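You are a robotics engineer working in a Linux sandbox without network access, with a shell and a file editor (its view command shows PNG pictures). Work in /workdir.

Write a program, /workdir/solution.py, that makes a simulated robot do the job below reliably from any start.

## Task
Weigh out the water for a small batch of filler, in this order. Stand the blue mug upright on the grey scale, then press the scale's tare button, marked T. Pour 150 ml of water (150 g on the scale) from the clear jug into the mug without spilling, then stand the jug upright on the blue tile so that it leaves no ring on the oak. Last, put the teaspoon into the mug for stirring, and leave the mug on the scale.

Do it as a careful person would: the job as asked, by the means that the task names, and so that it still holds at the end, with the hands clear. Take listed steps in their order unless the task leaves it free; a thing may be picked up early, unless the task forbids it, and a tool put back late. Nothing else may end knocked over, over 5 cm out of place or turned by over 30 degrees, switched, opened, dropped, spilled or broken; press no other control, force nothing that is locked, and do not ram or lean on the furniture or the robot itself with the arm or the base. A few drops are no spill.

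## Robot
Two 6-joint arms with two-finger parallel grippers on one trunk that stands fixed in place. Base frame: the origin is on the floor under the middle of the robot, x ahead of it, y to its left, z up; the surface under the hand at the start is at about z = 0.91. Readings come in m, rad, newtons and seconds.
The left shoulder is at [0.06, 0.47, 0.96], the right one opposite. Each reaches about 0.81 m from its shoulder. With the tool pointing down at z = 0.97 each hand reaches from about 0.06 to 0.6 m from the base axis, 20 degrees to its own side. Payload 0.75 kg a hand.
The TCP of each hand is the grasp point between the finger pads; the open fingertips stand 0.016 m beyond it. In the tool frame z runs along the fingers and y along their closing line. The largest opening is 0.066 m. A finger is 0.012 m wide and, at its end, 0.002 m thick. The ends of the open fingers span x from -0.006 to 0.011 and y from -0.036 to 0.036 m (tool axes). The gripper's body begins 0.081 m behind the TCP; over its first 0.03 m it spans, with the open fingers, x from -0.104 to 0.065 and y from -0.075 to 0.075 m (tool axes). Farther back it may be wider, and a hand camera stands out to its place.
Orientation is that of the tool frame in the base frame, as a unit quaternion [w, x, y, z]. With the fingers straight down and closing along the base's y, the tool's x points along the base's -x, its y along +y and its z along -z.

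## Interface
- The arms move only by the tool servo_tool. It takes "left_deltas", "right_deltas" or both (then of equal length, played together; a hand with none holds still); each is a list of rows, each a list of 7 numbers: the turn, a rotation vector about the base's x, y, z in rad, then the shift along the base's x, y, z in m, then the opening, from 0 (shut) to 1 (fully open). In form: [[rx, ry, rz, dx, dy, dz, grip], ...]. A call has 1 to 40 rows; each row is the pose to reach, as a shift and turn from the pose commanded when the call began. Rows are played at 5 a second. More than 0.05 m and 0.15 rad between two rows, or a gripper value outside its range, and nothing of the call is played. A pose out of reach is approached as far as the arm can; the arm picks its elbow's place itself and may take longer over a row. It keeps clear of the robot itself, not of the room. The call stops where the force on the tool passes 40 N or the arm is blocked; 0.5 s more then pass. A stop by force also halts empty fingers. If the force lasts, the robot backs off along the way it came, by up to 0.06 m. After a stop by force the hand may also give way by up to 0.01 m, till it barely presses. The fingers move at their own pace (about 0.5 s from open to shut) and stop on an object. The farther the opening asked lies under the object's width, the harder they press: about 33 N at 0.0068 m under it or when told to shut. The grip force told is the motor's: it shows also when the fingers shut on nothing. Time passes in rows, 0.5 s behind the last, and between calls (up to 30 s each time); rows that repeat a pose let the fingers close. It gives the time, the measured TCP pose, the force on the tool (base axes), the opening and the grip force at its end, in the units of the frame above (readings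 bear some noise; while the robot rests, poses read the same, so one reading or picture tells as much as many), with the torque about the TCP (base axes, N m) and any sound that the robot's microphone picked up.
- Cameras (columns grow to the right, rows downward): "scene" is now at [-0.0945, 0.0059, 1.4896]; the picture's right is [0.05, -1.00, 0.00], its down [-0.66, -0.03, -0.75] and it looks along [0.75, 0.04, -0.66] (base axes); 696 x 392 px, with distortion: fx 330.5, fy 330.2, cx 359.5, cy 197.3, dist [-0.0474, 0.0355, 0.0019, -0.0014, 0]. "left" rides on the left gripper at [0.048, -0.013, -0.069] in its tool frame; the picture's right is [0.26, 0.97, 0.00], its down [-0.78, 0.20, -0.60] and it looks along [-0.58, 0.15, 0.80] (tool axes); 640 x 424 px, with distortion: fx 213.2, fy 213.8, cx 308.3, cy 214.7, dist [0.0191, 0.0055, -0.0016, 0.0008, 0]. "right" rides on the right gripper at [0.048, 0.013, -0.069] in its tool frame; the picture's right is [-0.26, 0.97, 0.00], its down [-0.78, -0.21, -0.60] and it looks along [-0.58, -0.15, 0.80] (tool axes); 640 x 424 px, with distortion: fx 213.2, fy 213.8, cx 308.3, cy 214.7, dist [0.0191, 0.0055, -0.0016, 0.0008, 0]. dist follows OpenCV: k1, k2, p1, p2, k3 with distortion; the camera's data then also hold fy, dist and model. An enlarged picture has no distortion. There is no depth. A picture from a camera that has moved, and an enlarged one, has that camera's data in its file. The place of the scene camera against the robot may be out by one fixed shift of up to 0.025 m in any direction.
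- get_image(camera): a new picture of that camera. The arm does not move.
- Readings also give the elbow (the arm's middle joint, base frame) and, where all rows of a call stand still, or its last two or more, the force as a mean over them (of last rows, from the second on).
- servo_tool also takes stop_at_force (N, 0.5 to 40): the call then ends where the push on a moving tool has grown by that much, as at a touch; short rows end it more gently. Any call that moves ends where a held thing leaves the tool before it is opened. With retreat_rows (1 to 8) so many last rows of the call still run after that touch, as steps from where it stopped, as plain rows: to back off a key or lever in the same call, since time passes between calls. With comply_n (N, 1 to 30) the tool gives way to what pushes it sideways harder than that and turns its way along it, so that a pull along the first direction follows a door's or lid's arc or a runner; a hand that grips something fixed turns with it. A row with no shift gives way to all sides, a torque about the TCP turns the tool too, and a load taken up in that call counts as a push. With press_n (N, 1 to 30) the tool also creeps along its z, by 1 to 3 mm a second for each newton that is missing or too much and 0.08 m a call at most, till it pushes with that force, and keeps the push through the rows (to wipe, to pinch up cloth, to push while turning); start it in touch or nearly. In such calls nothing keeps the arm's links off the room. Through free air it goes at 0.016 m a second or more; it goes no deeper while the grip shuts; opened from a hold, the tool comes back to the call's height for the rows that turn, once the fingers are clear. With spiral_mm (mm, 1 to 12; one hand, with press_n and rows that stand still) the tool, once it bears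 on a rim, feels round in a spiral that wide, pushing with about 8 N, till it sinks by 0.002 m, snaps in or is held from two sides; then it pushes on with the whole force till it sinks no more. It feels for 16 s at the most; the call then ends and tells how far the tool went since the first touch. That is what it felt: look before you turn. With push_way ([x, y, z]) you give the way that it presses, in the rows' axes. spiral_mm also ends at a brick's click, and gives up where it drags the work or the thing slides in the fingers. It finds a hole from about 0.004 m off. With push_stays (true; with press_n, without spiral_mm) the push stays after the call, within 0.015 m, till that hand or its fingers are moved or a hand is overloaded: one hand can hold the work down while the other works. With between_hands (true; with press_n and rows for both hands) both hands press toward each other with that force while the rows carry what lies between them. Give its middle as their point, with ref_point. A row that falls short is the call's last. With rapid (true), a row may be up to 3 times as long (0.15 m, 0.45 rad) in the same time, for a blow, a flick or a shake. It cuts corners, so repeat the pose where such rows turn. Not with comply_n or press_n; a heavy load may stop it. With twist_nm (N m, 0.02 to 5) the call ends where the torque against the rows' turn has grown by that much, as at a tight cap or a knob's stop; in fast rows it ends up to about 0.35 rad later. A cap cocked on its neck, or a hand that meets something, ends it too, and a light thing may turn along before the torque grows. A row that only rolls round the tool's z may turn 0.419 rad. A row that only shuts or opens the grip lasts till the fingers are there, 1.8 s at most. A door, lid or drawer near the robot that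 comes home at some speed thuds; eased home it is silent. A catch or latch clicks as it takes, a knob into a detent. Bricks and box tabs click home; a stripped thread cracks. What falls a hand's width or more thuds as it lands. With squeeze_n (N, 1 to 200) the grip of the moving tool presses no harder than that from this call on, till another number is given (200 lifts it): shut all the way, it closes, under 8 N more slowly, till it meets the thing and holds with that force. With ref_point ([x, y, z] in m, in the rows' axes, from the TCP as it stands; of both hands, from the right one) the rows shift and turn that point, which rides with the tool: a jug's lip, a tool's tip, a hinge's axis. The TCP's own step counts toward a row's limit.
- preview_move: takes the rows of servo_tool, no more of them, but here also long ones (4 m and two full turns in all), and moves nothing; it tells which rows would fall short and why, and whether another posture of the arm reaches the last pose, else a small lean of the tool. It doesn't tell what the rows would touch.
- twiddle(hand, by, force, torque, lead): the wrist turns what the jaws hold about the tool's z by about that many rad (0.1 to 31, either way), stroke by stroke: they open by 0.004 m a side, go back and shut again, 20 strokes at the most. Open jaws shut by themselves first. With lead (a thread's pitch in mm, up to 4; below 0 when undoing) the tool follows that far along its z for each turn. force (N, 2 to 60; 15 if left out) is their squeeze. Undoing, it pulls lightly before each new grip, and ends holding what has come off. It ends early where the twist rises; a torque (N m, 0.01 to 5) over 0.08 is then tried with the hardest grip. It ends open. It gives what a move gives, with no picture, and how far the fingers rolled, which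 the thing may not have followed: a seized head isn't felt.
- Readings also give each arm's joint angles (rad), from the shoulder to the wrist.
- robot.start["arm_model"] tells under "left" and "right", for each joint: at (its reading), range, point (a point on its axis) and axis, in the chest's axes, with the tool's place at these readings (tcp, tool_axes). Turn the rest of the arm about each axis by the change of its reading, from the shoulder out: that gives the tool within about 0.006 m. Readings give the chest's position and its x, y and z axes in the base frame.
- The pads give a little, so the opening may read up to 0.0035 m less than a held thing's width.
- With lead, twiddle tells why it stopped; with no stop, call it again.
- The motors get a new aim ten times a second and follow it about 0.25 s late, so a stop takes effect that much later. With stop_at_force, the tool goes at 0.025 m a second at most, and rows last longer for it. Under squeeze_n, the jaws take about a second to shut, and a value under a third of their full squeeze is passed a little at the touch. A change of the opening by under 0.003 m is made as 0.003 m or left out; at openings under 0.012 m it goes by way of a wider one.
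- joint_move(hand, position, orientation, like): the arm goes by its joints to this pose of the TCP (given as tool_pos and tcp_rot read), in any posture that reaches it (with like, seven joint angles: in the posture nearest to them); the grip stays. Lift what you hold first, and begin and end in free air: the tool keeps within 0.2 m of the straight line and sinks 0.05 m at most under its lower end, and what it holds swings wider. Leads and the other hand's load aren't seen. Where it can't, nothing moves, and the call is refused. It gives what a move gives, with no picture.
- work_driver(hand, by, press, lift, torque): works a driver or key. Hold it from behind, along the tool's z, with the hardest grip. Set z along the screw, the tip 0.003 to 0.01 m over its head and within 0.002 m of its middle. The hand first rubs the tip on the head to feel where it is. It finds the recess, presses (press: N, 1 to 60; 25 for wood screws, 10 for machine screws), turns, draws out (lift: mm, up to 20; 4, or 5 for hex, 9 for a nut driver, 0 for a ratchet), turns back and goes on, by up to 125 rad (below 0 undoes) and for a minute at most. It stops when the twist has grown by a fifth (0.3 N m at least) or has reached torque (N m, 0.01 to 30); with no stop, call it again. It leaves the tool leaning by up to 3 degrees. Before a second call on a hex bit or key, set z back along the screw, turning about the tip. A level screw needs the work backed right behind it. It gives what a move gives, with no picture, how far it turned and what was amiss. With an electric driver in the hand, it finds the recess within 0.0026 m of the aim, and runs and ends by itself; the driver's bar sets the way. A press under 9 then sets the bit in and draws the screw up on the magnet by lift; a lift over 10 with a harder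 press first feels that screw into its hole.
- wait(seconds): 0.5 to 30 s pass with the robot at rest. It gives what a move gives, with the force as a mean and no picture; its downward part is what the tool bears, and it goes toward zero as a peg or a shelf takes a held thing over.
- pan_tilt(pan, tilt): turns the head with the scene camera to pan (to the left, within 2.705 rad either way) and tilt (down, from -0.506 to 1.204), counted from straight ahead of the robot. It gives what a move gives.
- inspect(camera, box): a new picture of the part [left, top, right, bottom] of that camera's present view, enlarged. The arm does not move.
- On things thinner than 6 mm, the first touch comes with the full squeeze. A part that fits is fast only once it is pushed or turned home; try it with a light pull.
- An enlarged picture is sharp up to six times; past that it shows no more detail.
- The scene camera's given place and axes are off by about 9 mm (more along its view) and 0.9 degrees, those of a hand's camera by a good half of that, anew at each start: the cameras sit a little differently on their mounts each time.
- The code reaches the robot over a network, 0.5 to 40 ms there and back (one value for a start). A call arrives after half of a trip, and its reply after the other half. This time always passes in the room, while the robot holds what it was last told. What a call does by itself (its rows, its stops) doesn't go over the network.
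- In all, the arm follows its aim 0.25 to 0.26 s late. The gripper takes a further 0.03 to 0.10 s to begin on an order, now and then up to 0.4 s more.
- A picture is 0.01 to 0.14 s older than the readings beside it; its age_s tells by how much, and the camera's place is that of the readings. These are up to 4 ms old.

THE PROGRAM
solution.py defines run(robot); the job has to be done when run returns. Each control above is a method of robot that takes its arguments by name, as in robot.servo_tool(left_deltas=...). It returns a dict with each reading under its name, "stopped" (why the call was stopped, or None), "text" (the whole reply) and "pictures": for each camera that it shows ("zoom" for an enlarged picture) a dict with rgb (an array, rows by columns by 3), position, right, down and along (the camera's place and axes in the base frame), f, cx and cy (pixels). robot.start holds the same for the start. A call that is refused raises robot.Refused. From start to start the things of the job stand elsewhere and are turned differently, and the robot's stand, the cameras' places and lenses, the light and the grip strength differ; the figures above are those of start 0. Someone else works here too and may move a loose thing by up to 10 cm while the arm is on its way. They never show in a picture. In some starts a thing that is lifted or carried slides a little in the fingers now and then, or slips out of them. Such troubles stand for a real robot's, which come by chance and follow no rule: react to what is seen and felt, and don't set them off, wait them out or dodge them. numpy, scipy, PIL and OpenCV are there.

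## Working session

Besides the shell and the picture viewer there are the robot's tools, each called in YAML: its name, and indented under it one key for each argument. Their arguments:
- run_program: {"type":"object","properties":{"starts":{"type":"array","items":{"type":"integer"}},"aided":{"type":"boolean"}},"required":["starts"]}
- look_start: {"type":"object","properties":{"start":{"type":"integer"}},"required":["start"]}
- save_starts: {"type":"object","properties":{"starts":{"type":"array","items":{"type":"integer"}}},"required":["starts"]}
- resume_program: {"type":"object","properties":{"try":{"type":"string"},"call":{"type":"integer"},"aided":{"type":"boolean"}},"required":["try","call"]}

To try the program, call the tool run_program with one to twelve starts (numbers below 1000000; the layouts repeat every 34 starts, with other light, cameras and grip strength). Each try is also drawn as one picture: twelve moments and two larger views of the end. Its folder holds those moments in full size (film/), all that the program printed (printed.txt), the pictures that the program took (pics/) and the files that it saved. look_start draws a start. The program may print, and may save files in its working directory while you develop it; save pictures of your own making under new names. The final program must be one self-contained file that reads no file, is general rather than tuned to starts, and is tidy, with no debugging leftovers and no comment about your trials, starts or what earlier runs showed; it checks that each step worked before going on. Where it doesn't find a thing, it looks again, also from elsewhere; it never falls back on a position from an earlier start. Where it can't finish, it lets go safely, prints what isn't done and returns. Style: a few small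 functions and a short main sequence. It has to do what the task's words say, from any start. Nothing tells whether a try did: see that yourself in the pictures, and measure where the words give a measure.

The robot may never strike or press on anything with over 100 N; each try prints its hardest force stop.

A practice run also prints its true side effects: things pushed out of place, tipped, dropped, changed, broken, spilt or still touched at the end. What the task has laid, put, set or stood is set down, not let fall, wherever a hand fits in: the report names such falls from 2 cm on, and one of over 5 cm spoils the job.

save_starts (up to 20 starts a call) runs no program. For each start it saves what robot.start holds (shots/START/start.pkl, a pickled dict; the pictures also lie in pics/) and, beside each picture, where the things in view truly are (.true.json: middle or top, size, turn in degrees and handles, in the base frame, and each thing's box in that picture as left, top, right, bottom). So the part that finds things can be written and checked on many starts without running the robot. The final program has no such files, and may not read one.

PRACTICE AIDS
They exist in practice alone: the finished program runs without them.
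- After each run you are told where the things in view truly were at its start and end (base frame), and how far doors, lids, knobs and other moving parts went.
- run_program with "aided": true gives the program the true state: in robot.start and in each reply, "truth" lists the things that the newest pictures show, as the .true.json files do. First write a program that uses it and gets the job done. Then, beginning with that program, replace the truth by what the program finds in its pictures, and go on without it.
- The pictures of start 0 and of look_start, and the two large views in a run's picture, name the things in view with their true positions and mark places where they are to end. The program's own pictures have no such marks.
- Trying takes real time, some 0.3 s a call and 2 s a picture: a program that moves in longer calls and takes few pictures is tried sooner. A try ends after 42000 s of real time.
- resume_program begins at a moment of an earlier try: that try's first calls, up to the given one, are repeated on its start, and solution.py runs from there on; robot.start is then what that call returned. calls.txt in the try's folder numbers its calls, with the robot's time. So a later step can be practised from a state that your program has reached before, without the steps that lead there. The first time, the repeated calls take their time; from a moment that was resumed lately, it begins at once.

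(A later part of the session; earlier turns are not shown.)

```bash
cd /workdir && cat parts/p3.py parts/p4.py
```

```text
# -------------------------------------------------------------------------------------- the map

BLUENESS = dict(mug=(1.6, 9), scale=(0.25, 1.0), jug=(0.52, 1.2), tile=(0.7, 1.8), cup=(0.1, 0.7))
WORKTOP = (0.2, -0.56), (0.92, 0.5)
OVER_MUG = np.vstack([arc(0.04, 0.095, 16), arc(0.075, 0.155, 16)])  # where a spoon may stick out of it


def hull_of(name, pose, more=0.004):
    """Points that enclose a thing."""
    if name in RADIUS:
        points = np.vstack([arc(RADIUS[name] + more, z, 16) for z in (0, HEIGHT[name] + more)])
    else:
        points = grid(*[(-k - more, k + more) for k in HALF[name]], (0, HEIGHT[name]))
    return put(pose, points)


def lies_on(name, pose, points, inset=0.0):
    return (np.abs(put(inv(pose), points)[..., :2]) < np.array(HALF[name]) - inset).all(-1)


def without(things, *names):
    return {name: pose for name, pose in things.items() if name not in names}


def likeness(view, name):
    """For each pixel, from 0 to 1, how much it looks like the thing and not like oak."""
    if name == 'spoon':
        light = view.colour[..., 0]
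        fine = np.abs(light - cv2.GaussianBlur(light, (0, 0), view.focal[0] / 300))
        return np.clip(cv2.GaussianBlur(fine, (0, 0), view.focal[0] / 500) / 0.08, 0, 1)
    blue = view.colour[..., 1] - view.oak
    low, high = BLUENESS[name]
    return np.clip(np.minimum((blue - low) / 0.3 + 0.5, (high - blue) / 0.3 + 0.5), 0, 1)


def scan(view, name, spots):
    """The few likeliest poses of a thing among these spots of the table, with their scores."""
    image = (2 * likeness(view, name) - 1) * (view.mask == 0)
    inside, beside = patch_of(name)
    if len(spots):
        spots = spots[view.sample(image, view.project(spots + inside.mean(0) * [0, 0, 1]))[:, 0] > -0.2]
    if not len(spots):
        return []
    if name in RADIUS:
        yaws = heading((view.camera[:3, 3] - spots).T)[None]
    else:
        yaws = np.arange(0, TURN if name == 'spoon' else np.pi, 0.09)[:, None].repeat(len(spots), 1)
    weights = np.r_[np.full(len(inside), 0.5 / len(inside)), np.full(len(beside), -0.5 / len(beside))]
    turned = (np.vstack([inside, beside]) @ Rotation.from_rotvec(row[:, None] * [0, 0, -1]).as_matrix() for row in yaws)
    votes = (view.sample(image, view.project(spots[:, None] + points)) * weights for points in turned)
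    scores = np.array([(vote + (name == 'tile') * 1.5 * np.minimum(vote, 0)).sum(1) for vote in votes])
    found, floor = [], max(0.2, scores.max() - 0.2)
    while scores.max() > floor and len(found) < 3:
        row, k = np.unravel_index(scores.argmax(), scores.shape)
        found.append((scores.max(), shift(*spots[k]) @ rot('z', yaws[row, k]) @ shift(-0.048 * (name == 'spoon'))))
        scores[:, size(spots - spots[k]) < 0.06] = 0
    return found


def slide(view, name, pose):
    """Move a rough pose over the table to where its edges agree best with the picture."""
    steps = grid(np.arange(-18, 19), np.arange(-9, 10), *[[0]] * 4) * 0.0035
    poses = [pose @ rot('z', turn) for turn in ([0] if name in RADIUS else np.arange(-3, 4) * 0.045)]
    edges = np.vstack([edges_of(name, turned, view.camera, False) + steps[:, None] for turned in poses])
    row, k = divmod(view.agreement(*view.trace(edges), 2).argmax(), len(steps))
    return nudge(poses[row], steps[k])


def spin(views, name, pose, bonus=0.0):
    """Turn a pose on the spot until handle or display lies where the pictures show it; bonus favours staying."""
    poses = [pose @ rot('z', turn) for turn in np.arange(0, TURN, np.pi if name == 'scale' else 0.03)]
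    count = 2 * len(HANDLE[name]) if name in HANDLE else sum(map(len, SCALE_FACE))
    scores = sum(view.agreement(*view.trace(np.array([edges_of(name, turned, view.camera)[-count:] for turned in poses])),
                                1.2, 0.22) for view in views)
    scores[0] += bonus
    return poses[scores.argmax()]


def refine(view, name, pose, spread, reaches, handle=True):
    """Fit a thing's pose, free within spread, to the picture. Gives it with the share of matching edges."""
    def model(x, _):
        return view.camera, edges_of(name, nudge(pose, x), view.camera, handle)

    step, share, *_ = fit_edges([view], model, np.array(spread) + 1e-6, reaches)
    return nudge(pose, step), share


def locate(view, name, pose, lift=0.0):
    """From a rough pose of a thing on the table to the exact one, with the share of matching edges."""
    spread = [0.02, 0.02, lift, 0, 0, 0.2]
    pose, share = refine(view, name, slide(view, name, pose), spread, [10, 8, 6, 4, 3, 2] if lift else [4, 3, 2], False)
    if name in ('scale', *HANDLE):
        pose, share = refine(view, name, spin([view], name, pose), spread, [3, 2, 2])
    return pose, share


def match(view, name, pose):
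    """The share of a thing's edges that the picture shows at this pose; None if too few are in sight."""
    if view.shows(view.project(edges_of(name, pose, view.camera)[:, :3])).sum() < 30:
        return None
    return refine(view, name, pose, [0.001] * 3 + [0, 0, 0.02], [3, 2])[1]


def strayed(view, name, pose, share):
    """True if the picture shows a thing a little way off, and clearly better than with this share at this pose."""
    found, better = locate(view, name, pose)
    return better > max(share + 0.12, 0.4) and size((found - pose)[:2, 3]) > 0.009


# The display's digits 0 to 9 and its g, as bitmaps of 26 rows by 16 columns.
GLYPHS = np.unpackbits(np.frombuffer(bytes.fromhex(
    '07e00ff81ffc1e3c3c1e3c1e3c1e3c1e3c1e3c1e3c1e3c1e3c1e3c1e3c1e3c1e1e3c1ffc0ff807f0000000000000000000000000'
    '03e00fe01fe03fe039e001e001e001e001e001e001e001e001e001e001e001e003e03ffe3fff3ffe000000000000000000000000'
    '07f01ffc1ffc3e3e3c1e181e001e003e007c00fc01f803f007c00f801f003e003e007ffe7fff7ffe000000000000000000000000'
    '0ff01ff83ffc7c3e783e001e003e003c03f803f003f801fc003e001e781e781e7e3e3ffe1ffc0ff0000000000000000000000000'
    '007c00fc01fc01fc03fc03fc073c0f3c0e3c1c3c3c3c383c787c7fff7fff7fff003c003c003c0038000000000000000000000000'
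    '1ffc3ffe3ffe3e003c003c003c003ff83ffc3ffe3e3e001f001f000f001f7c1e3e3e3ffe1ffc07f0000000000000000000000000'
    '03f00ff81ffc1f3e3e1c3c003c003ce07ff87ffc7e3e7c1e7c1e3c1f3c1e3c1e1e3e1ffe0ffc07f0000000000000000000000000'
    '3ffe7ffe3ffe001e001e003c0078007800f000f001e001e003c003c007c007800780078007800700000000000000000000000000'
    '07f01ffc3ffc3e3e3c1e3c1e3c1e3e3e0ffc0ff81ffc3e3e3c1e7c1f7c1f7c1f3c1e3ffe1ffc0ff8000000000000000000000000'
    '07f01ff81ffc3e3e3c1e7c1e7c1e7c1e3c1f3e3f3fff1fff0fde001e001e1c1e3e3c3ffc1ff80fe0000000000000000000000000'
    '000000000000000000001fce3ffe3e7e7c3e781e781e781e781e781e781e781e7c3e3ffe3ffe0f9e001e001e3c3e3ffc1ff80ff0'
), np.uint8)).reshape(11, 26, 16).astype(np.float32)


def display_corners(scale, more=0.0):
    return put(scale, DISPLAY + grid((-0.026 - more, 0.026 + more), (-0.008 - more, 0.008 + more), [0]))


def read_display(view, scale):
    """The share of the display's ink that the best reading explains, and that reading in grams."""
    grey, readings = cv2.GaussianBlur(view.rgb.mean(2, dtype=np.float32) + 1, (0, 0), 0.5), []
    glyphs = [cv2.GaussianBlur(glyph, (0, 0), 0.7, borderType=cv2.BORDER_CONSTANT) for glyph in GLYPHS]
    for count, cell in ((1, 0.000757), (2, 0.000757), (3, 0.000695)):
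        spots = np.dstack(np.meshgrid(np.arange(104) - 51.5, 26.5 - np.arange(54), 0)) * cell + DISPLAY
        face = view.sample(grey, view.project(put(scale, spots)))
        ink = 1 - face / cv2.morphologyEx(face, cv2.MORPH_CLOSE, np.ones((9, 9)))
        ink /= np.percentile(ink[14:-14, 14:-14], 96) + 1e-3
        gains = np.array([2 * cv2.matchTemplate(ink, glyph, cv2.TM_CCORR) - np.sum(glyph ** 2) for glyph in glyphs])
        first = 25 - 8 * count
        digits = np.array([gains[:10, :, first + 16 * k:][..., :29] for k in range(count)])
        gain = digits.max(1).sum(0) + gains[10, :, first + 16 * count + 9:][:, :29]
        row, column = np.unravel_index(gain.argmax(), gain.shape)
        share = gain.max() / (np.sum(ink[row:row + 26, column:column + 76] ** 2) + 1)
        readings.append((share, int(''.join(map(str, digits[:, :, row, column].argmax(1))))))
    return max(readings)


class Table:
    """The places of the things, as the head camera sees them, and the state of the work."""

    def __init__(self, robot):
        self.robot, self.things, self.views, self.arms = robot, {}, {}, []
        self.correction, self.wide, self.reply = np.eye(4), None, robot.start
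        self.wet, self.grams, self.blind_spots = False, 0, []

    def blind(self, camera):
        """How often the display could not be read from about there."""
        return sum(size(spot - camera[:3, 3]) < 0.09 for spot in self.blind_spots)

    def face(self):
        self.robot.pan_tilt(pan=0.0, tilt=0.75)
        self.wide = View(self.robot.get_image(camera='scene')['pictures']['scene'])
        self.wide.camera = self.correction @ self.wide.camera
        self.wide.find_oak()

    def zoom(self, points, name=None, finest=950):
        """An enlarged picture of these points, in which all that may cover the named thing is masked."""
        view = View(self.robot.inspect(camera='scene', box=self.wide.box_round(points))['pictures']['zoom'], finest)
        view.camera, view.oak = self.correction @ view.camera, self.wide.oak
        for other, pose in without(self.things, name).items():
            if name and other in RADIUS and size(pose[:2, 3]) < size(points.mean(0)[:2]) + 0.1:
                view.hide(hull_of(other, pose))
        if name == 'spoon':
            self.hide_scale_marks(view)
        for arm in self.arms:
            view.hide_balls(arm.balls())
            if name and arm.load not in (None, name):
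                view.hide(hull_of(arm.load, arm.pose() @ arm.hold))
        return view

    def hide_scale_marks(self, view):
        """Mask the scale's rim and controls, which are as thin and shiny as the spoon."""
        marks = edges_of('scale', self.things['scale'], view.camera)[:, :3]
        view.hide_balls(np.c_[marks, np.full(len(marks), 0.005)])
        view.hide(display_corners(self.things['scale']))

    def search(self, name, eye):
        """Look for a thing all over the table, with the head or a hand as the eye; True if it was found."""
        overview = eye.zoom(grid(*zip(*WORKTOP), [TABLE, TABLE + 0.1]), name)
        spots = grid(*[np.arange(*span, 0.005 if name == 'spoon' else 0.008) for span in zip(*WORKTOP)], [TABLE])
        spots = spots[overview.shows(overview.project(spots + [0, 0, HEIGHT[name] / 2]))]
        rivals = {other: pose for other, pose in without(self.things, name).items()
                  if BASE.get(name) != other and BASE.get(other) != name}
        for other, pose in rivals.items():
            overview.hide(hull_of(other, pose))
        if name == 'spoon' and self.wet:
            overview.hide(put(self.things['mug'], OVER_MUG))
        if BASE.get(name) in self.things:
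            spots[lies_on(BASE[name], self.things[BASE[name]], spots), 2] += HEIGHT[BASE[name]]
        found = []
        for score, rough in scan(overview, name, spots):
            view = eye.zoom(hull_of(name, rough, 0.05 if name in HANDLE else 0.02), name)
            pose, share = locate(view, name, rough, 0 if self.views else 0.03)
            if share > dict(cup=0.6, spoon=0.48).get(name, 0.36) and clearance(np.c_[pose[None, :3, 3], 0.01], rivals) > 0:
                found.append((score + share, pose, view))
        if found:
            _, self.things[name], view = max(found, key=lambda entry: entry[0])
            if eye is self:
                self.views.setdefault(name, view)
        return bool(found)

    def update(self, name):
        """Find a thing again near where it was; True if it is there."""
        pose, margin = self.things[name], 0.05 if name in HANDLE else 0.02
        view = self.zoom(hull_of(name, pose, margin), name)
        if match(view, name, pose) is None:
            return True
        pose, share = refine(view, name, pose, [0.004, 0.004, 0, 0, 0, 0.04], [5, 3, 2, 2])
        elsewhere, better = locate(view, name, pose)
        if better > max(share + 0.1, 0.36):
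            pose, share = locate(self.zoom(hull_of(name, elsewhere, margin), name), name, elsewhere)
        if share > 0.36:
            self.things[name] = pose
        return share > 0.36

    def level(self):
        """Correct the head camera's height and tilt so that the things have their known sizes."""
        names = [name for name in self.views if name not in ('cup', 'spoon')]
        views, pivot = [self.views[name] for name in names], shift(0.55, 0, TABLE)
        lift = np.mean([self.things[name][2, 3] for name in names]) - TABLE

        def change(x):
            return nudge(pivot, np.r_[0, 0, x[0] - lift, x[1:3], 0]) @ inv(pivot)

        def placed(x, i):
            return shift(*x[3 + 3 * i:5 + 3 * i], -lift) @ self.things[names[i]] @ rot('z', x[5 + 3 * i])

        def model(x, i):
            camera = change(x) @ views[i].camera
            return camera, edges_of(names[i], placed(x, i), camera)

        x = fit_edges(views, model, [0.02, 0.015, 0.015] + [0.03, 0.03, 0.1] * len(names), [4, 3, 2, 2])[0]
        self.things.update({name: placed(x, i) for i, name in enumerate(names)})
        self.correction = change(x) @ self.correction
        for view in views + [self.wide]:
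            view.camera = change(x) @ view.camera


# ------------------------------------------------------------------------------------- the arms
# The joints are: turn and lean of the shoulder, bend of the elbow, and twist, bend and roll of the wrist.

SHOULDER = dict(left=np.array([0.06, 0.47, 0.96]), right=np.array([0.06, -0.47, 0.96]))
UPPER_ARM, FOREARM, HAND = 0.3058, 0.3, 0.1997
LOWEST, HIGHEST = np.array([[-1.9, -1.3, 0.0, -2.6, 0.2, -3.0], [1.9, 1.38, 2.6, 2.6, 2.17, 3.0]])
REACH = 0.6
# By how much the joints stick and droop (rad): a fixed part, and a part for each metre that the tool is out.
FRICTION = np.array([[0.002, 0.004, 0.0095, 0.0045, 0.0045, 0.002], [0, 0.028, 0, 0, 0, 0]])
DROOP = np.array([[0, -0.011, -0.01, 0, 0, 0], [0, 0.044, 0.042, 0, 0, 0]])
STIFFNESS = np.array([80, 80, 80, 40, 40, 40])
WIDEST = 0.066
TIP = shift(0.0025, 0, 0.016)
GRIPPER = np.array([[0, y, -0.098, 0.024] for y in (-0.055, -0.02, 0.02, 0.055)]
                   + [[0.048, y, -0.075, 0.019] for y in (-0.013, 0.013)]
                   + [[-0.045, 0, -0.11, 0.03], [-0.08, 0, -0.112, 0.036], [0, 0, -0.14, 0.04], [0, 0, -0.2, 0.045]])
FINGER = np.array([[0.0025, 0.002, 0.011, 0.006], [0.0025, 0.005, -0.005, 0.01], [0.0025, 0.009, -0.028, 0.016],
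                   [0.0025, 0.012, -0.058, 0.022]])
# Upright solids: middle along the thing's x, half length, half width, rounding, top.
SOLIDS = dict(mug=[(0, 0, 0, 0.039, 0.095), (0.055, 0.015, 0, 0.008, 0.085)],
              jug=[(0, 0, 0, 0.042, 0.12), (0.06, 0.018, 0, 0.007, 0.11)], cup=[(0, 0, 0, 0.046, 0.115)],
              scale=[(0, 0.065, 0.09, 0.02, 0.019)], tile=[(0, 0.075, 0.0375, 0, 0.008)],
              spoon=[(0, 0.06, 0, 0.013, 0.013)], trunk=[(0, 0, 0.05, 0.15, 0.8)])


def links(side, joints):
    """The poses of elbow, wrist and tool."""
    turn, lean, bend, twist, tip, roll = joints
    elbow = shift(*SHOULDER[side]) @ rot('z', turn) @ rot('y', lean) @ shift(z=UPPER_ARM)
    wrist = elbow @ rot('y', bend) @ shift(z=FOREARM)
    return elbow, wrist, wrist @ rot('z', twist) @ rot('y', tip) @ rot('z', roll) @ shift(z=HAND)


def wrist_of(side, pose):
    return put(pose, [0, 0, -HAND]) - SHOULDER[side]


def solve(side, pose, reach=UPPER_ARM + FOREARM):
    """The joints for a pose of the tool, or for the nearest that keeps the wrist within reach."""
    wrist = wrist_of(side, pose)
    stretch = min(size(wrist), reach) ** 2 - UPPER_ARM ** 2 - FOREARM ** 2
    bend = np.arccos(np.clip(stretch / (2 * UPPER_ARM * FOREARM), -1, 1))
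    lean = heading([wrist[2], size(wrist[:2])]) - heading([UPPER_ARM + FOREARM * np.cos(bend), FOREARM * np.sin(bend)])
    rest = (rot('z', heading(wrist)) @ rot('y', lean + bend)).T @ pose
    return np.array([heading(wrist), lean, bend, heading(rest[:, 2]), np.arccos(np.clip(rest[2, 2], -1, 1)),
                     heading([-rest[2, 0], rest[2, 1]])])


def levers(side, joints):
    """The Jacobian of the tool's pose."""
    elbow, wrist, pose = links(side, joints)
    axes = np.array([[0, 0, 1], elbow[:3, 1], elbow[:3, 1], wrist[:3, 2], (wrist @ rot('z', joints[3]))[:3, 1], pose[:3, 2]])
    arms = pose[:3, 3] - np.array([SHOULDER[side]] * 2 + [elbow[:3, 3]] + [wrist[:3, 3]] * 3)
    return np.vstack([np.cross(axes, arms).T, axes.T])


def tool(point, azimuth, pitch, roll=0.0):
    """The tool with its fingertips at a point, pitched down; unrolled, its camera is underneath."""
    return shift(*point) @ rot('z', azimuth) @ rot('y', np.pi / 2 + pitch) @ rot('z', roll) @ inv(TIP)


def between(start, end, step=0.02, turn=0.08):
    """Poses on the straight way from start to end."""
    way = gap(start, end)
    count = int(max(size(way[:3]) / step, size(way[3:]) / turn)) + 1
    return [nudge(start, way * (k + 1) / count) for k in range(count)]


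def finger_edges(opening):
    lines = []
    for side in (-1, 1):
        def spot(across, back, out=0.0):
            return [0.0025 + across, side * (opening / 2 + out + 0.041 * back), 0.016 - back]

        lines += [np.linspace(spot(-0.0057, 0.003), spot(-0.017, 0.05), 14), np.linspace(spot(-0.003, 0), spot(0.003, 0), 6),
                  np.linspace(spot(0.006, 0.004, 0.0022), spot(0.0146, 0.04, 0.0127), 12)]
        lines += [np.linspace(spot(k * 0.001, 0.024), spot(k * 0.0072, 0.048), 7) for k in (-1, 1)]
    return curves(*lines)


def offsets(points, things):
    """For each solid of the things, how far the points lie beside it and how far above it."""
    for name, pose in things.items():
        x, y, z = np.moveaxis((points - pose[:3, 3]) @ pose[:3, :3], -1, 0)
        for middle, length, width, rounding, top in SOLIDS[name]:
            yield np.hypot(np.maximum(np.abs(x - middle) - length, 0), np.maximum(np.abs(y) - width, 0)) - rounding, z - top


def clearance(balls, things):
    """The least distance from balls (x, y, z, radius) to the things."""
    distances = [np.hypot(np.maximum(aside, 0), np.maximum(above, 0)) + np.minimum(np.maximum(aside, above), 0)
                 for aside, above in offsets(balls[:, :3], things)]
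    return min(((distance - balls[:, 3]).min() for distance in distances), default=np.inf)


def hanging(points, things, margin=0.0):
    """How high the points hang over the table, or over a thing that lies under them or within the margin."""
    drops = [np.where(aside < margin, above, np.inf) for aside, above in offsets(points, things)]
    return np.min(drops + [points[..., 2] - TABLE], axis=0)


class Drift:
    """How far a hand's true pose in the map lies from its reading: a Gaussian process over the joints."""
    SPREAD = np.r_[0.015, 0.025, 0.025, 0.035, 0.035, 0.045, 0.022, 0.016, 0.008, 0.002, 0.002, 0.002]

    def __init__(self, side):
        self.side, self.seen, self.weights, self.gram = side, [], None, None

    def causes(self, joints):
        """What joint offsets, a shift of the map and a shift of the tool would do to the pose."""
        shifts = np.vstack([np.c_[np.eye(3), links(self.side, joints)[2][:3, :3]], np.zeros((3, 6))])
        return np.c_[levers(self.side, joints), shifts] * self.SPREAD

    def kernel(self, joints, others):
        causes, local = self.causes(joints), np.diag([0.004] * 3 + [0.009] * 3) ** 2
        return np.hstack([causes @ theirs.T + local * np.exp(-size(joints - other) ** 2) for other, theirs, *_ in others])

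    def add(self, joints, error, covariance):
        self.seen.append((joints, self.causes(joints), error, covariance))
        self.gram = np.vstack([self.kernel(entry[0], self.seen) for entry in self.seen])
        self.gram += block_diag(*[entry[3] for entry in self.seen])
        self.weights = np.linalg.solve(self.gram, np.concatenate([entry[2] for entry in self.seen]))

    def mean(self, joints):
        return self.kernel(joints, self.seen) @ self.weights if self.seen else np.zeros(6)

    def covariance(self, joints):
        prior = self.kernel(joints, [(joints, self.causes(joints))]) + np.diag([0.0015] * 3 + [0.005] * 3) ** 2
        if not self.seen:
            return prior
        shared = self.kernel(joints, self.seen)
        return prior - shared @ np.linalg.solve(self.gram, shared.T)


def find_mount(view, opening):
    """Where a hand's camera truly sits on the tool, from the fingers in its picture."""
    edges, steps = finger_edges(opening), grid(*[np.arange(-9, 10) * 0.001] * 3, *[[0]] * 3)
    rough = steps[view.agreement(*view.trace(edges - steps[:, None])).argmax()]
    step, share, *_ = fit_edges([view], lambda x, _: (nudge(view.camera, x), edges), [0.004] * 3 + [0.002] * 3,
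                                [5, 3, 2, 2], rough)
    return nudge(view.camera, step) if share > 0.5 else view.camera


def map_edges(things, camera):
    """The edges of the mapped things that a camera can see."""
    parts = []
    for name, pose in things.items():
        edges = edges_of(name, pose, camera)
        for other in RADIUS.keys() & things.keys() - {name}:
            edges[hidden_by(other, things[other], edges[:, :3], camera[:3, 3], 0.003), 2] = 10
        parts.append(edges)
    return np.vstack(parts)


def register(views, things, pivot, covariance):
    """Move the things as one, turning about the pivot, until they match the pictures.

    Gives that motion, its covariance, and the number of edge points that match.
    """
    random, root, elite = np.random.default_rng(0), np.linalg.cholesky(covariance), np.zeros((1, 6))
    for count, width, blur in ((4000, 1.1, 4), (2000, 0.3, 3), (1500, 0.15, 2), (1000, 0.07, 1.2)):
        tries = np.vstack([elite, random.choice(elite, count) + width * random.normal(size=(count, 6))])
        steps, scores = tries @ root.T, -0.002 * size(tries) ** 2
        for view in views:
            edges = map_edges(things, view.camera)
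            edges = edges[(edges[:, 2] < 5) & (put(inv(view.camera), edges[:, :3])[:, 2] > 0.03)][::2]
            if len(edges):
                local = np.c_[edges[:, :3] - pivot, edges[:, 3:]].reshape(-1, 3)
                edges = (local @ Rotation.from_rotvec(-steps[:, 3:]).as_matrix()).reshape(len(tries), -1, 6)
                edges[..., :3] += pivot + steps[:, None, :3]
                scores += view.agreement(*view.trace(edges), blur)
        elite = tries[np.argsort(-scores)[:count // 100]]

    def motion(x):
        return nudge(shift(*pivot), root @ x) @ shift(*-pivot)

    def model(x, i):
        camera = inv(motion(x)) @ views[i].camera
        return camera, map_edges(things, camera)

    x, share, matches, left = fit_edges(views, model, [2.0] * 6, [4, 3, 3, 2, 2], elite[0])
    return motion(x), root @ left @ root.T, matches * (share > 0.3)
```

```bash
cd /workdir && cat parts/p5.py parts/p6.py
```

```text
def skin(name):
    """Points all over a thing, in its own frame."""
    if name == 'spoon':
        return np.vstack([SPOON_BOWL[::3], SPOON_SIDE[::3] * [1, 0, 1]])
    foot, top = WALL[name]
    rings = [arc(foot + (top - foot) * k + 0.001, HEIGHT[name] * k, 17) for k in np.linspace(0, 1, 9)]
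    return np.vstack(rings + [HANDLE[name][::2] * [1.07, 1, 1]])


SKIN = {name: skin(name) for name in ('mug', 'jug', 'spoon')}


class Arm:
    """One arm. Its poses are true poses in the map; it makes up for its own drift, sag and friction."""

    def __init__(self, robot, side, table):
        self.robot, self.side, self.table = robot, side, table
        self.sent = self.reading()
        self.goal, self.friction = solve(side, self.sent), FRICTION[0]
        self.sag, self.slack = np.zeros(6), np.zeros(6)
        self.drift, self.offset = Drift(side), np.zeros(6)
        self.opening, self.climb, self.load, self.hold = self.width(), 1, None, np.eye(4)
        self.home, self.wide = None, View(robot.start['pictures'][side])
        self.wide.camera = inv(self.sent) @ self.wide.camera
        self.mount = find_mount(self.wide, self.opening)
        table.arms.append(self)

    def other(self):
        return next(arm for arm in self.table.arms if arm is not self)

    def read(self, name):
        return self.table.reply[f'{self.side}_{name}']

    def width(self):
        return self.read('grip_width')

    def reading(self):
        pose = shift(*self.read('tool_pos'))
        pose[:3, :3] = Rotation.from_quat(np.roll(self.read('tcp_rot'), -1)).as_matrix()
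        return pose

    def pose(self, joints=None):
        joints = solve(self.side, self.reading()) if joints is None else joints
        return nudge(links(self.side, joints)[2], self.drift.mean(joints))

    def joints_for(self, pose):
        rough = solve(self.side, nudge(pose, -self.offset), REACH)
        return solve(self.side, nudge(pose, -self.drift.mean(rough)), REACH)

    def balls(self, pose=None, opening=None):
        """Balls that enclose the fingers (the first eight), the hand and the forearm."""
        pose, opening = self.pose() if pose is None else pose, self.width() if opening is None else opening
        fingers = FINGER + [0, opening / 2, 0, 0]
        local = np.vstack([fingers, fingers * [1, -1, 1, 1], GRIPPER])
        elbow, wrist, _ = links(self.side, solve(self.side, pose))
        forearm = np.c_[np.linspace(wrist[:3, 3], elbow[:3, 3], 7)[1:], np.full(6, 0.04)]
        return np.vstack([np.c_[put(pose, local[:, :3]), local[:, 3]], forearm])

    def spare(self, poses, reserve=0.0):
        """How far these poses lie within the arm's reach, less a reserve; the last centimetres count little."""
        spare = REACH - max(size(wrist_of(self.side, pose) - self.offset[:3]) for pose in poses)
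        return max(spare - 0.01 - reserve, min(spare, spare / (3 + 100 * reserve)))

    def ease(self, poses):
        """How far these poses lie within the arm's reach and its joints' limits, a radian counting as 0.1 m."""
        joints = np.array([solve(self.side, nudge(pose, -self.offset), REACH) for pose in poses])
        return min(self.spare(poses), 0.1 * np.c_[np.delete(joints - LOWEST, 2, 1), HIGHEST - joints].min())

    def room(self, poses, things, opening, touched=(), load=None, hold=None):
        """The least margin over these poses, up to 0.035 m. Fingers and load may meet what is touched."""
        least = min(self.ease(poses), 0.035)
        if least < -0.01:
            return least
        balls = np.array([self.balls(pose, opening) for pose in poses])
        ends, rest = balls[:, :8].reshape(-1, 4), balls[:, 8:].reshape(-1, 4)
        if load:
            points = np.vstack([put(pose @ hold, SKIN[load]) for pose in poses])
            ends = np.vstack([ends, np.c_[points, np.zeros(len(points))]])
        low = rest if 'table' in touched else np.vstack([ends, rest])
        things = dict(without(things, load), trunk=flat(-0.05, 0, 0))
        return min(least, clearance(rest, things), clearance(ends, without(things, *touched)),
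                   (low[:, 2] - low[:, 3]).min() - TABLE)

    def play(self, goals, push=0.0, stops=3):
        """Move through these joint positions, bearing down with push newtons.

        A vessel is carried in short stretches, since a change of the opening tells that it has slid.
        Near full stretch friction alone can trip the force limit; there the move goes on after so many stops.
        """
        aims, (lift, stride) = [self.sent], (1.2, 3) if self.load in RADIUS else (0, 40)
        for goal in goals:
            upward = levers(self.side, goal)[2]
            self.friction, droop = [1, -upward[1]] @ FRICTION, [1, -upward[1]] @ DROOP
            self.slack, self.goal = np.clip(self.slack + 7 * (goal - self.goal), -self.friction, self.friction), goal
            lead = self.sag + self.slack - droop + (lift - push) * upward / STIFFNESS
            joints = np.clip(goal + lead, LOWEST - 0.03, HIGHEST + 0.02)
            aims += between(aims[-1], links(self.side, joints)[2], 0.045, 0.14)
        for first in range(1, len(aims), stride):
            part, width = aims[first:first + stride], self.width()
            rows = [np.r_[np.roll(gap(self.sent, aim), 3), min(1, self.opening / WIDEST)].tolist() for aim in part]
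            reply = self.table.reply = self.robot.servo_tool(**{self.side + '_deltas': rows})
            self.sent, stopped = part[-1], reply['stopped'] or ('out of reach' if 'out of reach' in reply['text'] else '')
            if stopped:
                self.sent = self.reading()
                self.relax()
            if self.load and (self.width() < 0.0005 or 'left the' in stopped):
                name, self.load = self.load, None
                self.relax()
                raise Trouble(f'the {name} has slipped out of the {self.side} hand')
            if self.load in RADIUS and abs(self.width() - width) > 0.0012:
                self.relax()
                raise Slid(f'the {self.load} has slid in the {self.side} hand')
            if 'force' in stopped and stops and size(wrist_of(self.side, self.sent)) > REACH - 0.08:
                return self.play(goals[size(np.array(goals) - self.goal).argmin():], push, stops - 1)
            if stopped:
                raise Stopped(f'the {self.side} arm was {stopped}')

    def descend(self, pose, push=0.0):
        """Come down from just above a pose until the hand or its load bears; a halt higher up may be mere friction."""
        self.follow([shift(z=0.014) @ pose], 0.006)
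        try:
            halts = 0
            for height in np.arange(0.006, -0.036, -0.004):
                before = self.reading()[2, 3]
                self.play([self.joints_for(shift(z=height) @ pose)], stops=int(height > 0))
                firm = self.read('force')[2] > 15
                halts = halts + 1 if before - self.reading()[2, 3] < (0.0028 if firm else 0.0012) else 0
                if height < 0 and halts > max(self.pose()[2, 3] - pose[2, 3], 0) / 0.003:
                    break
            if push:
                self.play([self.goal], push, 0)
        except (Stopped, Slid):
            if self.pose()[2, 3] > pose[2, 3] + 0.01:
                raise

    def relax(self):
        """Take the place where the arm is as its goal."""
        self.goal, self.slack = solve(self.side, self.reading()), np.zeros(6)

    def settle(self, within=0.0015):
        """Work off what the soft joints still lack of their goal, unless something is in the way."""
        for _ in range(5):
            miss = gap(self.reading(), links(self.side, self.goal)[2])
            if size(miss[:3]) < within and size(miss[3:]) < 10 * within:
                return
            if self.read('force')[2] > 20:
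                self.relax()
                raise Stopped(f'the {self.side} hand bears on something')
            lack = self.goal - solve(self.side, self.reading())
            onward = self.slack * np.sign(lack) > 0.8 * self.friction
            self.sag = np.clip(self.sag + 0.9 * lack * (onward | (np.abs(lack) > self.friction)), -0.06, 0.06)
            self.slack = np.where(np.abs(lack) > 0.002, np.sign(lack) * self.friction, self.slack)
            self.play([self.goal])

    def follow(self, poses, step=0.015, within=0.0015):
        """Move on straight lines through these poses."""
        way = [self.pose(self.goal)]
        for pose in poses:
            way += between(way[-1], pose, step, 4 * step)
        self.play([self.joints_for(pose) for pose in way[1:]])
        self.settle(within)

    def free_ways(self, target):
        """Ways to a pose by the joints, lower ones first; the spoon rises away from the edge."""
        start = self.pose(self.goal)
        for slope, rise in product((0.8, 0) if self.load else [0], (0, 0.004, 0.025, 0.05, 0.08, 0.12, 0.16)):
            ends, top = [], max(start[2, 3], target[2, 3]) + rise
            for pose in (start, target):
                lift = min(top - pose[2, 3], 0.02 * (rise > 0) + 2 * rise)
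                aside = target[:2, 3] - pose[:2, 3] if slope else SHOULDER[self.side][:2] - pose[:2, 3]
                ends.append(shift(*((slope or 0.35) * lift * aside / (size(aside) + 1e-9)), lift) @ pose)
            first, last = (np.clip(self.joints_for(pose), LOWEST + 0.1, HIGHEST - 0.1) for pose in ends)
            count = int(max(np.abs(last - first)[:3].sum() / 0.07, np.abs(last - first).max() / 0.12)) + 2
            across = [self.pose(joints) for joints in np.linspace(first, last, count)]
            yield between(start, ends[0]) * (rise > 0) + across + between(ends[1], target)

    def low_ways(self, target):
        """Ways for a vessel, upright and just clear of what is below. Those come first on which it could fall least."""
        start, ways = self.pose(self.goal), []
        direct = gap(start, target)
        across = np.cross(direct[:3], [0, 0, 1]) / (size(direct[:2]) + 1e-9)
        for share, bow, twist in grid((0.1, 0.3, 0.5, 0.9), np.arange(-5, 6) * 0.04, (0, -0.35, 0.35)):
            via = nudge(nudge(start, share * direct), np.r_[bow * across, 0, 0, twist])
            if bow and (via @ self.hold)[0, 3] < WORKTOP[0][0] + 0.05:
                continue
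            poses = np.array([start] + between(start, via, 0.015, 0.06) + between(via, target, 0.015, 0.06))
            points, index = np.array([put(pose @ self.hold, SKIN[self.load]) for pose in poses]), np.arange(len(poses))
            margin = np.minimum(0.004 + 0.007 * np.minimum(index, index[::-1]), 0.028)
            clear = poses[:, 2, 3] + 0.022 - hanging(points, self.table.things, margin[:, None]).min(1)
            for rise in (0, 0.02, 0.05, 0.1):
                needs = np.r_[start[2, 3], clear[1:-1] + rise, target[2, 3]]
                heights = (needs - 0.015 * np.abs(index[:, None] - index)).max(1)
                lifts = np.min([heights, needs[0] + 0.025 * index, needs[-1] + 0.025 * index[::-1]], 0) - poses[:, 2, 3]
                falls = np.maximum(points[..., 2].min(1) + lifts - TABLE - 0.015, 0.007)
                ways.append((falls.sum() + 0.1 * abs(twist), [shift(z=lift) @ pose for lift, pose in zip(lifts, poses)]))
        return [way[1:] for _, way in sorted(ways, key=lambda entry: entry[0])]

    def travel(self, target, within=0.003):
        """Go to a pose by the lowest way that keeps clear of everything; a load needs less room below."""
        def room(poses):
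            hold = self.hold @ shift(z=0.01)
            return self.room(poses, self.table.things, max(self.width(), self.opening), (), self.load, hold)

        enough = min(0.028, room([self.pose(self.goal)]), room([target])) - 0.004
        most, chosen = -1, None
        for way in self.low_ways(target) if self.load in RADIUS else self.free_ways(target):
            if room(way[::3]) > most and (margin := room(way)) > most:
                goals = [self.joints_for(pose) for pose in way]
                if np.abs(np.diff([self.goal] + goals, axis=0)).max() < 0.5:
                    most, chosen = margin, goals
            if most > enough:
                break
        if most < min(enough, 0.004):
            raise Trouble(f'the {self.side} arm has no clear way')
        self.play(chosen)
        self.settle(within)

    def grip(self, opening):
        self.opening = opening
        self.play([self.goal])

    def park(self):
        side = np.sign(SHOULDER[self.side][1])
        self.travel(tool([0.3, 0.52 * side, 1.175], 0.15 * side, 1.25), 0.02)

    def view(self, box=None, finest=1e4):
        """A picture from the hand's camera, or an enlarged part of it, with the fingers and the other arm masked."""
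        if box is None:
            view = View(self.robot.get_image(camera=self.side)['pictures'][self.side])
        else:
            view = View(self.robot.inspect(camera=self.side, box=box)['pictures']['zoom'], finest)
        view.camera = self.mount
        for side, stretch in product((-1, 1), (((0, 0.005), (0.03, 0.017)), ((0.03, 0.017), (0.05, 0.04), (0.075, 0.05)))):
            view.hide([[0.0025 + across * (0.007 + flare * back), side * (self.width() / 2 + out), 0.018 - back]
                       for back, thick in stretch for out, flare in ((-0.002, 0.25), (thick, 0.05)) for across in (-1, 1)])
        view.camera = self.pose() @ self.mount
        view.hide_balls(self.other().balls())
        return view

    def zoom(self, points, name=None, finest=450):
        self.wide.camera = self.pose() @ self.mount
        view = self.view(self.wide.box_round(points), finest)
        view.oak = self.wide.oak
        return view

    def look(self):
        """Find the hand's true pose from what its camera sees of the map. Gives the picture."""
        view, joints = self.view(), solve(self.side, self.reading())
        bare = view.mask.copy()
        if self.load:
            view.hide(hull_of(self.load, self.pose() @ self.hold, 0.006))
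        motion, spread, matches = register([view], self.table.things, self.pose()[:3, 3], self.drift.covariance(joints))
        if matches >= 50:
            error = gap(self.reading(), inv(motion) @ self.pose())
            self.drift.add(joints, error, 16 * spread + np.diag([0.0008] * 3 + [0.003] * 3) ** 2)
            self.offset = self.drift.mean(joints) * [1, 1, 1, 0, 0, 0]
        view.camera, view.mask, self.wide = self.pose() @ self.mount, bare, view
        view.find_oak()
        return view

    def vessel_hold(self):
        """How the vessel sits in the hand, from its camera and the head's; it may have swung down."""
        own, hold, most = self.look(), self.hold, 22
        pose, guess = self.pose(), self.pose() @ self.hold
        head, pivot = self.table.zoom(hull_of(self.load, guess, 0.05)), put(pose, [0, 0, 0.005])
        ray, hinge = (pivot - head.camera[:3, 3]) / size(pivot - head.camera[:3, 3]), pose[:3, 1]
        spread = block_diag(0.004 ** 2 * (np.eye(3) - 0.7 * np.outer(ray, ray)),
                            0.045 ** 2 * (np.eye(3) + 4 * np.outer(hinge, hinge)))
        down = hinge * np.sign(np.cross(guess[:3, 3] - pivot, [0, 0, -1]) @ hinge)
        for swing in (0, 0.25, 0.5, 0.8):
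            swung = nudge(shift(*pivot), np.r_[0, 0, 0, swing * down]) @ shift(*-pivot) @ guess
            motion, _, matches = register([head, own], {self.load: swung}, pivot, spread)
            if matches > most:
                most, hold = 1.15 * matches, inv(pose) @ motion @ swung
        return hold

    def track(self):
        """Bring a vessel's place in the hand up to date. Gives how far it has moved."""
        if self.load not in RADIUS:
            return 0
        before, self.hold = self.hold, self.vessel_hold()
        return size(put(self.hold, SKIN[self.load]) - put(before, SKIN[self.load])).max()

    def check_hold(self):
        if self.track() > 0.028:
            raise Slid(f'the {self.load} has slid in the {self.side} hand')

    def headroom(self):
        """How far the load hangs over the table, the scale and the tile."""
        bases = {name: self.table.things[name] for name in BASE.values()}
        return hanging(put(self.pose() @ self.hold, SKIN[self.load]), bases).min()

    def hoist(self):
        """Lift the load clear of what is under it, also if it gives in the fingers meanwhile."""
        for _ in range(3):
            if self.headroom() < 0.01:
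                with suppress(Slid):
                    self.follow([shift(z=0.022 - max(self.headroom(), 0)) @ self.pose(self.goal)], 0.008, 0.003)
                self.track()


# ------------------------------------------------------------------------------------- planning
# An option is a triple of margin (m of room and reach to spare), merit and plan.

def best(options, what):
    """The plan with the highest score among those that have a margin at all."""
    margin, _, plan = top(options)
    if margin < 0:
        raise Trouble(f'there is no way to {what}')
    return plan


def top(options):
    """The option with the highest score, in which the first millimetres of margin count most."""
    return max((option for option in options if option[0] > 0.002), default=(-1, 0, None),
               key=lambda option: option[1] + np.interp(option[0], [0, 0.008, 0.018, 0.035], [-0.03, 0.008, 0.018, 0.027]))


# The tool's pose in the thing's frame, the opening to come with, and 1 to come in from above or 0 to come straight.
Grasp = namedtuple('Grasp', 'pose opening climb')


def grasps(name, kind):
    """Ways to hold a thing, with their merits."""
    if kind == 'loop':
        # With one finger through its handle, the full jug can't swing down.
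        return [(Grasp(tool((0.0785, 0, 0.076), side * (np.pi / 2 + skew), pitch) @ shift(z=0.016), 0.034, 0),
                 -0.03 * (pitch - 0.5) ** 2 - 0.01 * abs(skew - 0.15))
                for side, skew, pitch in grid((-1, 1), (0.15, 0.35), (0.35, 0.5, 0.7))]
    if kind == 'handle':
        # The fingers hold best where they cross the handle's upper corner.
        return [(Grasp(tool((0.044, 0, 0.072 - 0.023 * np.tan(pitch)), np.pi, pitch), 0.06, 1), -0.004 - 0.14 * (pitch - 0.75) ** 2)
                for pitch in (0.6, 0.75, 0.9)]
    if kind == 'stem':
        return [(Grasp(tool((-0.03, 0, 0.001), turn, pitch), opening, 1), opening - 0.03 - 0.02 * abs(pitch - 1.5))
                for turn, pitch, opening in grid((0, np.pi), (1.4, 0.85, 1.0, 1.2, 1.57, 1.75), (0.03, 0.02))]
    # Only a flat hand reaches a far rim, and it can't dip in as deep.
    pitches = (0.9, 1.05, 1.2, 1.45) if kind == 'rim' else (0.4, 0.52, 0.64, 0.75)
    depths = np.interp(pitches, [0.4, 0.75], [0.008, 0.022])
    return [(Grasp(rot('z', angle) @ tool((0.0365, way * depth / 2 / np.tan(pitch), HEIGHT[name] - depth), way * np.pi / 2, pitch),
                   0.03, 1), -0.2 * min(pitch - 1.25, 0) ** 2)
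            for angle, way, (pitch, depth) in product(np.linspace(1.25, TURN - 1.25, 13), (-1, 1), zip(pitches, depths))]


def backed(pose, distance, climb=1):
    """The pose from which the tool comes in: back along its fingers and, with climb, as far up."""
    way = np.array([0, 0, climb]) - pose[:3, 2]
    return shift(*(distance * way / size(way))) @ pose


def hover(arm, pose):
    """The pose, well within reach, from which the hand's camera has a good look at what the tool is to meet."""
    pose = shift(z=0.012) @ pose @ shift(z=-0.095)
    wrist = wrist_of(arm.side, pose)
    return shift(*wrist * min((REACH - 0.035) / size(wrist) - 1, 0)) @ pose


def outward(arm, pose):
    return heading(pose[:3, 3] - SHOULDER[arm.side])


def facing(arm, pose, hold):
    """The yaw of a thing at this pose with which the wrist that holds it lies between it and the shoulder."""
    return outward(arm, pose) - heading(-put(inv(hold), [0, 0, -HAND]))


def pick_room(arm, name, place, grasp):
    pose, things = place @ grasp.pose, {**arm.table.things, name: place}
    touched = (name, 'table', 'scale') if place[2, 3] > TABLE + 0.012 else (name, 'table')
    poses = [pose, backed(pose, 0.035, grasp.climb), hover(arm, pose), shift(z=0.028) @ pose]
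    return arm.room(poses, things, grasp.opening, touched)


def grips(arms, name, kinds, uses):
    """Options to take a thing so that each use, which gives options for an arm and a hold, has room too."""
    for arm, kind in product(arms, kinds):
        for grasp, merit in grasps(name, kind):
            margin = pick_room(arm, name, arm.table.things[name], grasp)
            for use in uses if margin > 0.002 else ():
                later, worth, _ = top(use(arm, inv(grasp.pose)))
                margin, merit = min(margin, later), merit + worth
            yield margin, merit, (arm, grasp)


def passage(arm, name, hold, pose):
    """How easily the arm brings a thing straight from where it is to this pose of the tool."""
    start = arm.pose() if arm.load else shift(z=0.022) @ arm.table.things[name] @ inv(hold)
    way = [start] + between(start, pose, 0.07, 0.3)
    jump = np.abs(np.diff([solve(arm.side, pose) for pose in way], axis=0)).max()
    return arm.ease(way[1:]) if jump < 0.9 and abs(gap(start, pose)[5]) < 2.9 else -1


def placings(arm, name, hold, places, support):
    """Options to set a thing down at one of these places, each a pair of pose and merit."""
    things = arm.table.things
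    for place, merit in places:
        pose = place @ inv(hold)
        if arm.ease([pose]) > 0.002 and (ease := passage(arm, name, hold, shift(z=0.03) @ pose)) > 0.002:
            margin = arm.room([pose, shift(z=0.028) @ pose], things, 0.03, (support, 'table'), name, hold)
            sweep = gap(arm.pose() @ hold if arm.load else things[name], place)[5]
            yield min(margin, ease), merit - 0.002 * abs(sweep), place


def scale_places(arm, hold):
    """Options to stand the mug on the scale: near its middle, in reach of both arms, the handle off the controls."""
    scale = arm.table.things['scale']

    def cost(spot, weight=0):
        left, right = (size((put(scale, spot) - SHOULDER[side])[:2]) for side in ('left', 'right'))
        return size(spot[:2] - [0, 0.012]) + 4 * max(left - 0.73, 0) + weight * max(right - 0.63, 0)

    def merit(place):
        off_controls = size(put(place, [0.07, 0, 0]) - np.array([BUTTON, DISPLAY])).min()
        return 0.2 * min(off_controls - 0.1, 0) - 0.15 * cost(place[:3, 3])

    spots = grid(np.arange(-6, 7) * 0.007, np.arange(-4, 8) * 0.007, [HEIGHT['scale']])
    spots = spots[size(spots - BUTTON) > 0.085]
    spots = {tuple(min(spots, key=lambda spot: cost(spot, weight))) for weight in (0, 3)}
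    places = [shift(*spot) @ rot('z', yaw) for spot in spots for yaw in np.arange(0, TURN, TURN / 24)]
    return placings(arm, 'mug', hold, [(scale @ place, merit(place)) for place in places], 'scale')


def tile_places(arm, hold):
    """Options to stand the jug on the tile."""
    tile = arm.table.things['tile']
    places = [(flat(*put(tile, [along, 0, 0])[:2], facing(arm, tile, hold) + swing, TABLE + HEIGHT['tile']),
               -0.3 * abs(along) - 0.005 * abs(swing)) for along, swing in grid(np.arange(-2, 3) * 0.012, np.arange(-5, 6) * 0.2)]
    return placings(arm, 'jug', hold, places, 'tile')


def handy_places(arm, name, grasp):
    """Places on the table near a thing's own, with merits, the best first: where this grasp is easy, else nearer.

    A hand that holds a thing to one side of it has most freedom when it is turned to the other.
    """
    pose, hold, places = arm.table.things[name], inv(grasp.pose), []
    for pull, aside, swing in grid((-0.025, 0, 0.03, 0.07, 0.12), (-0.03, 0, 0.03), np.arange(-12, 13) * 0.25):
        spot = put(flat(*pose[:2, 3], outward(arm, pose)), [-pull, aside, 0])[:2]
        place = flat(*spot, facing(arm, pose, hold) - 7 * hold[1, 3] + swing)
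        room, far = pick_room(arm, name, place, grasp), max(size(spot - SHOULDER[arm.side][:2]) - 0.66, 0)
        if spot[0] > WORKTOP[0][0] + 0.07:
            places.append((place, max(room, -0.02) - 0.012 * abs(swing) - 0.1 * np.hypot(pull, aside) - 0.5 * far))
    return sorted(places, key=lambda entry: -entry[1])


def presses(arms, things):
    """Options to press the tare button with the lowest corner of the shut fingers."""
    button = things['scale'] @ shift(*BUTTON)
    for arm, swing, pitch, roll in product(arms, np.arange(-4, 5) * 0.3, np.arange(0.65, 1.6, 0.13), (0, -0.7, 0.7)):
        pose = tool(button[:3, 3], outward(arm, button) + swing, pitch, roll)
        pose = pose @ shift(*(np.tanh(4 * pose[2, :2]) * [0.004, 0.002]))
        margin = arm.room([pose, backed(pose, 0.05)], things, 0, ('scale', 'table'))
        yield margin, 0.012 * pitch - 0.003 * abs(roll), (arm, pose)


def pouring(arm, way, lip, tilt):
    """The jug's pose, tilted toward the heading way over the part of its rim at the angle lip from its handle."""
    mug = arm.table.things['mug']
    toward = SHOULDER[arm.side][:2] - mug[:2, 3]
    aim = mug[:2, 3] + toward / size(toward) * np.clip(size(toward) - 0.78, 0, 0.007)
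    back = np.interp(tilt, [0, 0.6, 0.85], [0.062, 0.017, 0.003])
    steep = max(tilt, 0.6)
    over = (0.016 + (RADIUS['mug'] - min(back, 0.017)) * np.cos(steep)) / np.sin(steep)
    return (flat(*aim, way, mug[2, 3] + HEIGHT['mug'] + over) @ shift(-back) @ rot('y', tilt)
            @ shift(-0.039, 0, -HEIGHT['jug']) @ rot('z', -lip))


def pour_poses(arm, way, lip, hold):
    return [pouring(arm, way, lip, tilt) @ inv(hold) for tilt in (0, 0.3, 0.6, 0.85, 1.1, 1.35)]


def apart(balls, others):
    return (size(balls[:, None, :3] - others[:, :3]) - balls[:, 3:] - others[:, 3]).min()


def swept(arm, hold, poses):
    """Balls round an arm and the jug in its hand, over these poses of the tool."""
    jug = [np.c_[put(pose @ hold, grid([0], [0], (0.02, 0.06, 0.1))), np.full(3, 0.047)] for pose in poses]
    return np.vstack(jug + [arm.balls(pose, 0.01) for pose in poses])


def sight(things, camera, balls):
    """By how much, up to 0.015 m, the lines from a camera to the display pass the things and these balls."""
    points = np.linspace(display_corners(things['scale']), camera[:3, 3], 50).reshape(-1, 3)
    lines = np.c_[points, np.zeros(len(points))]
    return min(clearance(lines, without(things, 'scale', 'jug')), apart(lines, balls), 0.015)


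def pours(arm, hold):
    """Options to pour from the jug: way, lip, and whether the head camera sees the display meanwhile.

    The pour begins well short of full stretch, where lifting the jug would trip the force limit.
    """
    things = arm.table.things
    for swing, lip in grid(np.arange(-6, 7) * 0.2, np.pi + np.arange(-3, 4) * 0.23):
        way = facing(arm, things['mug'], hold) + swing + lip
        poses = pour_poses(arm, way, lip, hold)
        if arm.ease(poses) > 0.002 and np.abs(np.diff([solve(arm.side, pose) for pose in poses], axis=0)).max() < 1.0:
            jug = np.vstack([put(pose @ hold, SKIN['jug']) for pose in poses])
            if clearance(np.c_[jug, np.zeros(len(jug))], dict(mug=things['mug'])) > 0.009:
                seen = max(sight(things, arm.table.wide.camera, swept(arm, hold, poses[2:])), 0)
                merit = 2 * seen - 0.02 * abs(lip - np.pi) - 0.003 * abs(swing)
                margin = min(arm.room(poses, things, 0.01, ('mug',), 'jug', hold), passage(arm, 'jug', hold, poses[0]),
                             arm.spare(poses[:1], 0.025))
                yield margin, merit, (way, lip, seen > 0.005)


def lookouts(arm, busy):
    """Options to watch the scale's display with a free hand, clear of the balls that the other one sweeps."""
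    things = arm.table.things
    display = things['scale'] @ shift(*DISPLAY)
    for swing, pitch, distance in grid(np.arange(-4, 5) * 0.3, (0.6, 0.8, 1.0, 1.2), (0.17, 0.22, 0.28)):
        pose = tool(display[:3, 3], outward(arm, display) + swing, pitch) @ shift(z=-distance)
        if arm.ease([pose]) > 0.002:
            margin = min(arm.room([pose], things, WIDEST), apart(arm.balls(pose, WIDEST), busy) - 0.02)
            merit = 3 * sight(things, pose @ arm.mount, busy) - 0.02 * arm.table.blind(pose @ arm.mount)
            yield margin, merit - 0.003 * abs(swing) - 0.01 * abs(pitch - 0.9), pose


def watched_pours(arm):
    """Options to pour from the jug as it is held: way, lip and, if the other hand must watch, what it has to avoid."""
    table = arm.table
    for margin, merit, (way, lip, seen) in pours(arm, arm.hold):
        if seen and not table.blind(table.wide.camera):
            yield margin, merit + 0.05, (way, lip, None)
        elif margin > 0.002:
            busy = swept(arm, arm.hold, pour_poses(arm, way, lip, arm.hold) + [arm.pose()])
            room, worth, _ = top(lookouts(arm.other(), busy))
            yield margin, merit + max(room + worth, 0) / 2, (way, lip, busy if room > 0 else None)


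def dips(arm, hold):
    """Options to hold the spoon upright in the mug, its bowl just over the bottom."""
    things = arm.table.things
    mug = things['mug']
    for swing, lean in grid(np.arange(-4, 5) * 0.25, (-0.24, -0.12, 0, 0.12, 0.24)):
        spoon = (flat(*mug[:2, 3], outward(arm, mug) + swing, mug[2, 3] + 0.055) @ rot('y', np.pi / 2 + lean)
                 @ rot('x', np.pi) @ shift(-0.03, 0, -0.008))
        pose = spoon @ inv(hold)
        poses = [pose, shift(z=0.05) @ pose, shift(z=0.11) @ pose, backed(pose, 0.05)]
        fingers, hand = (clearance(part, dict(mug=mug)) for part in np.split(arm.balls(pose, 0.02), [8]))
        margin = min(arm.room(poses, things, 0.02, ('mug', 'scale'), 'spoon', hold), fingers + 0.01, hand - 0.005)
        yield margin, -0.003 * abs(swing) - 0.01 * abs(lean), pose
```

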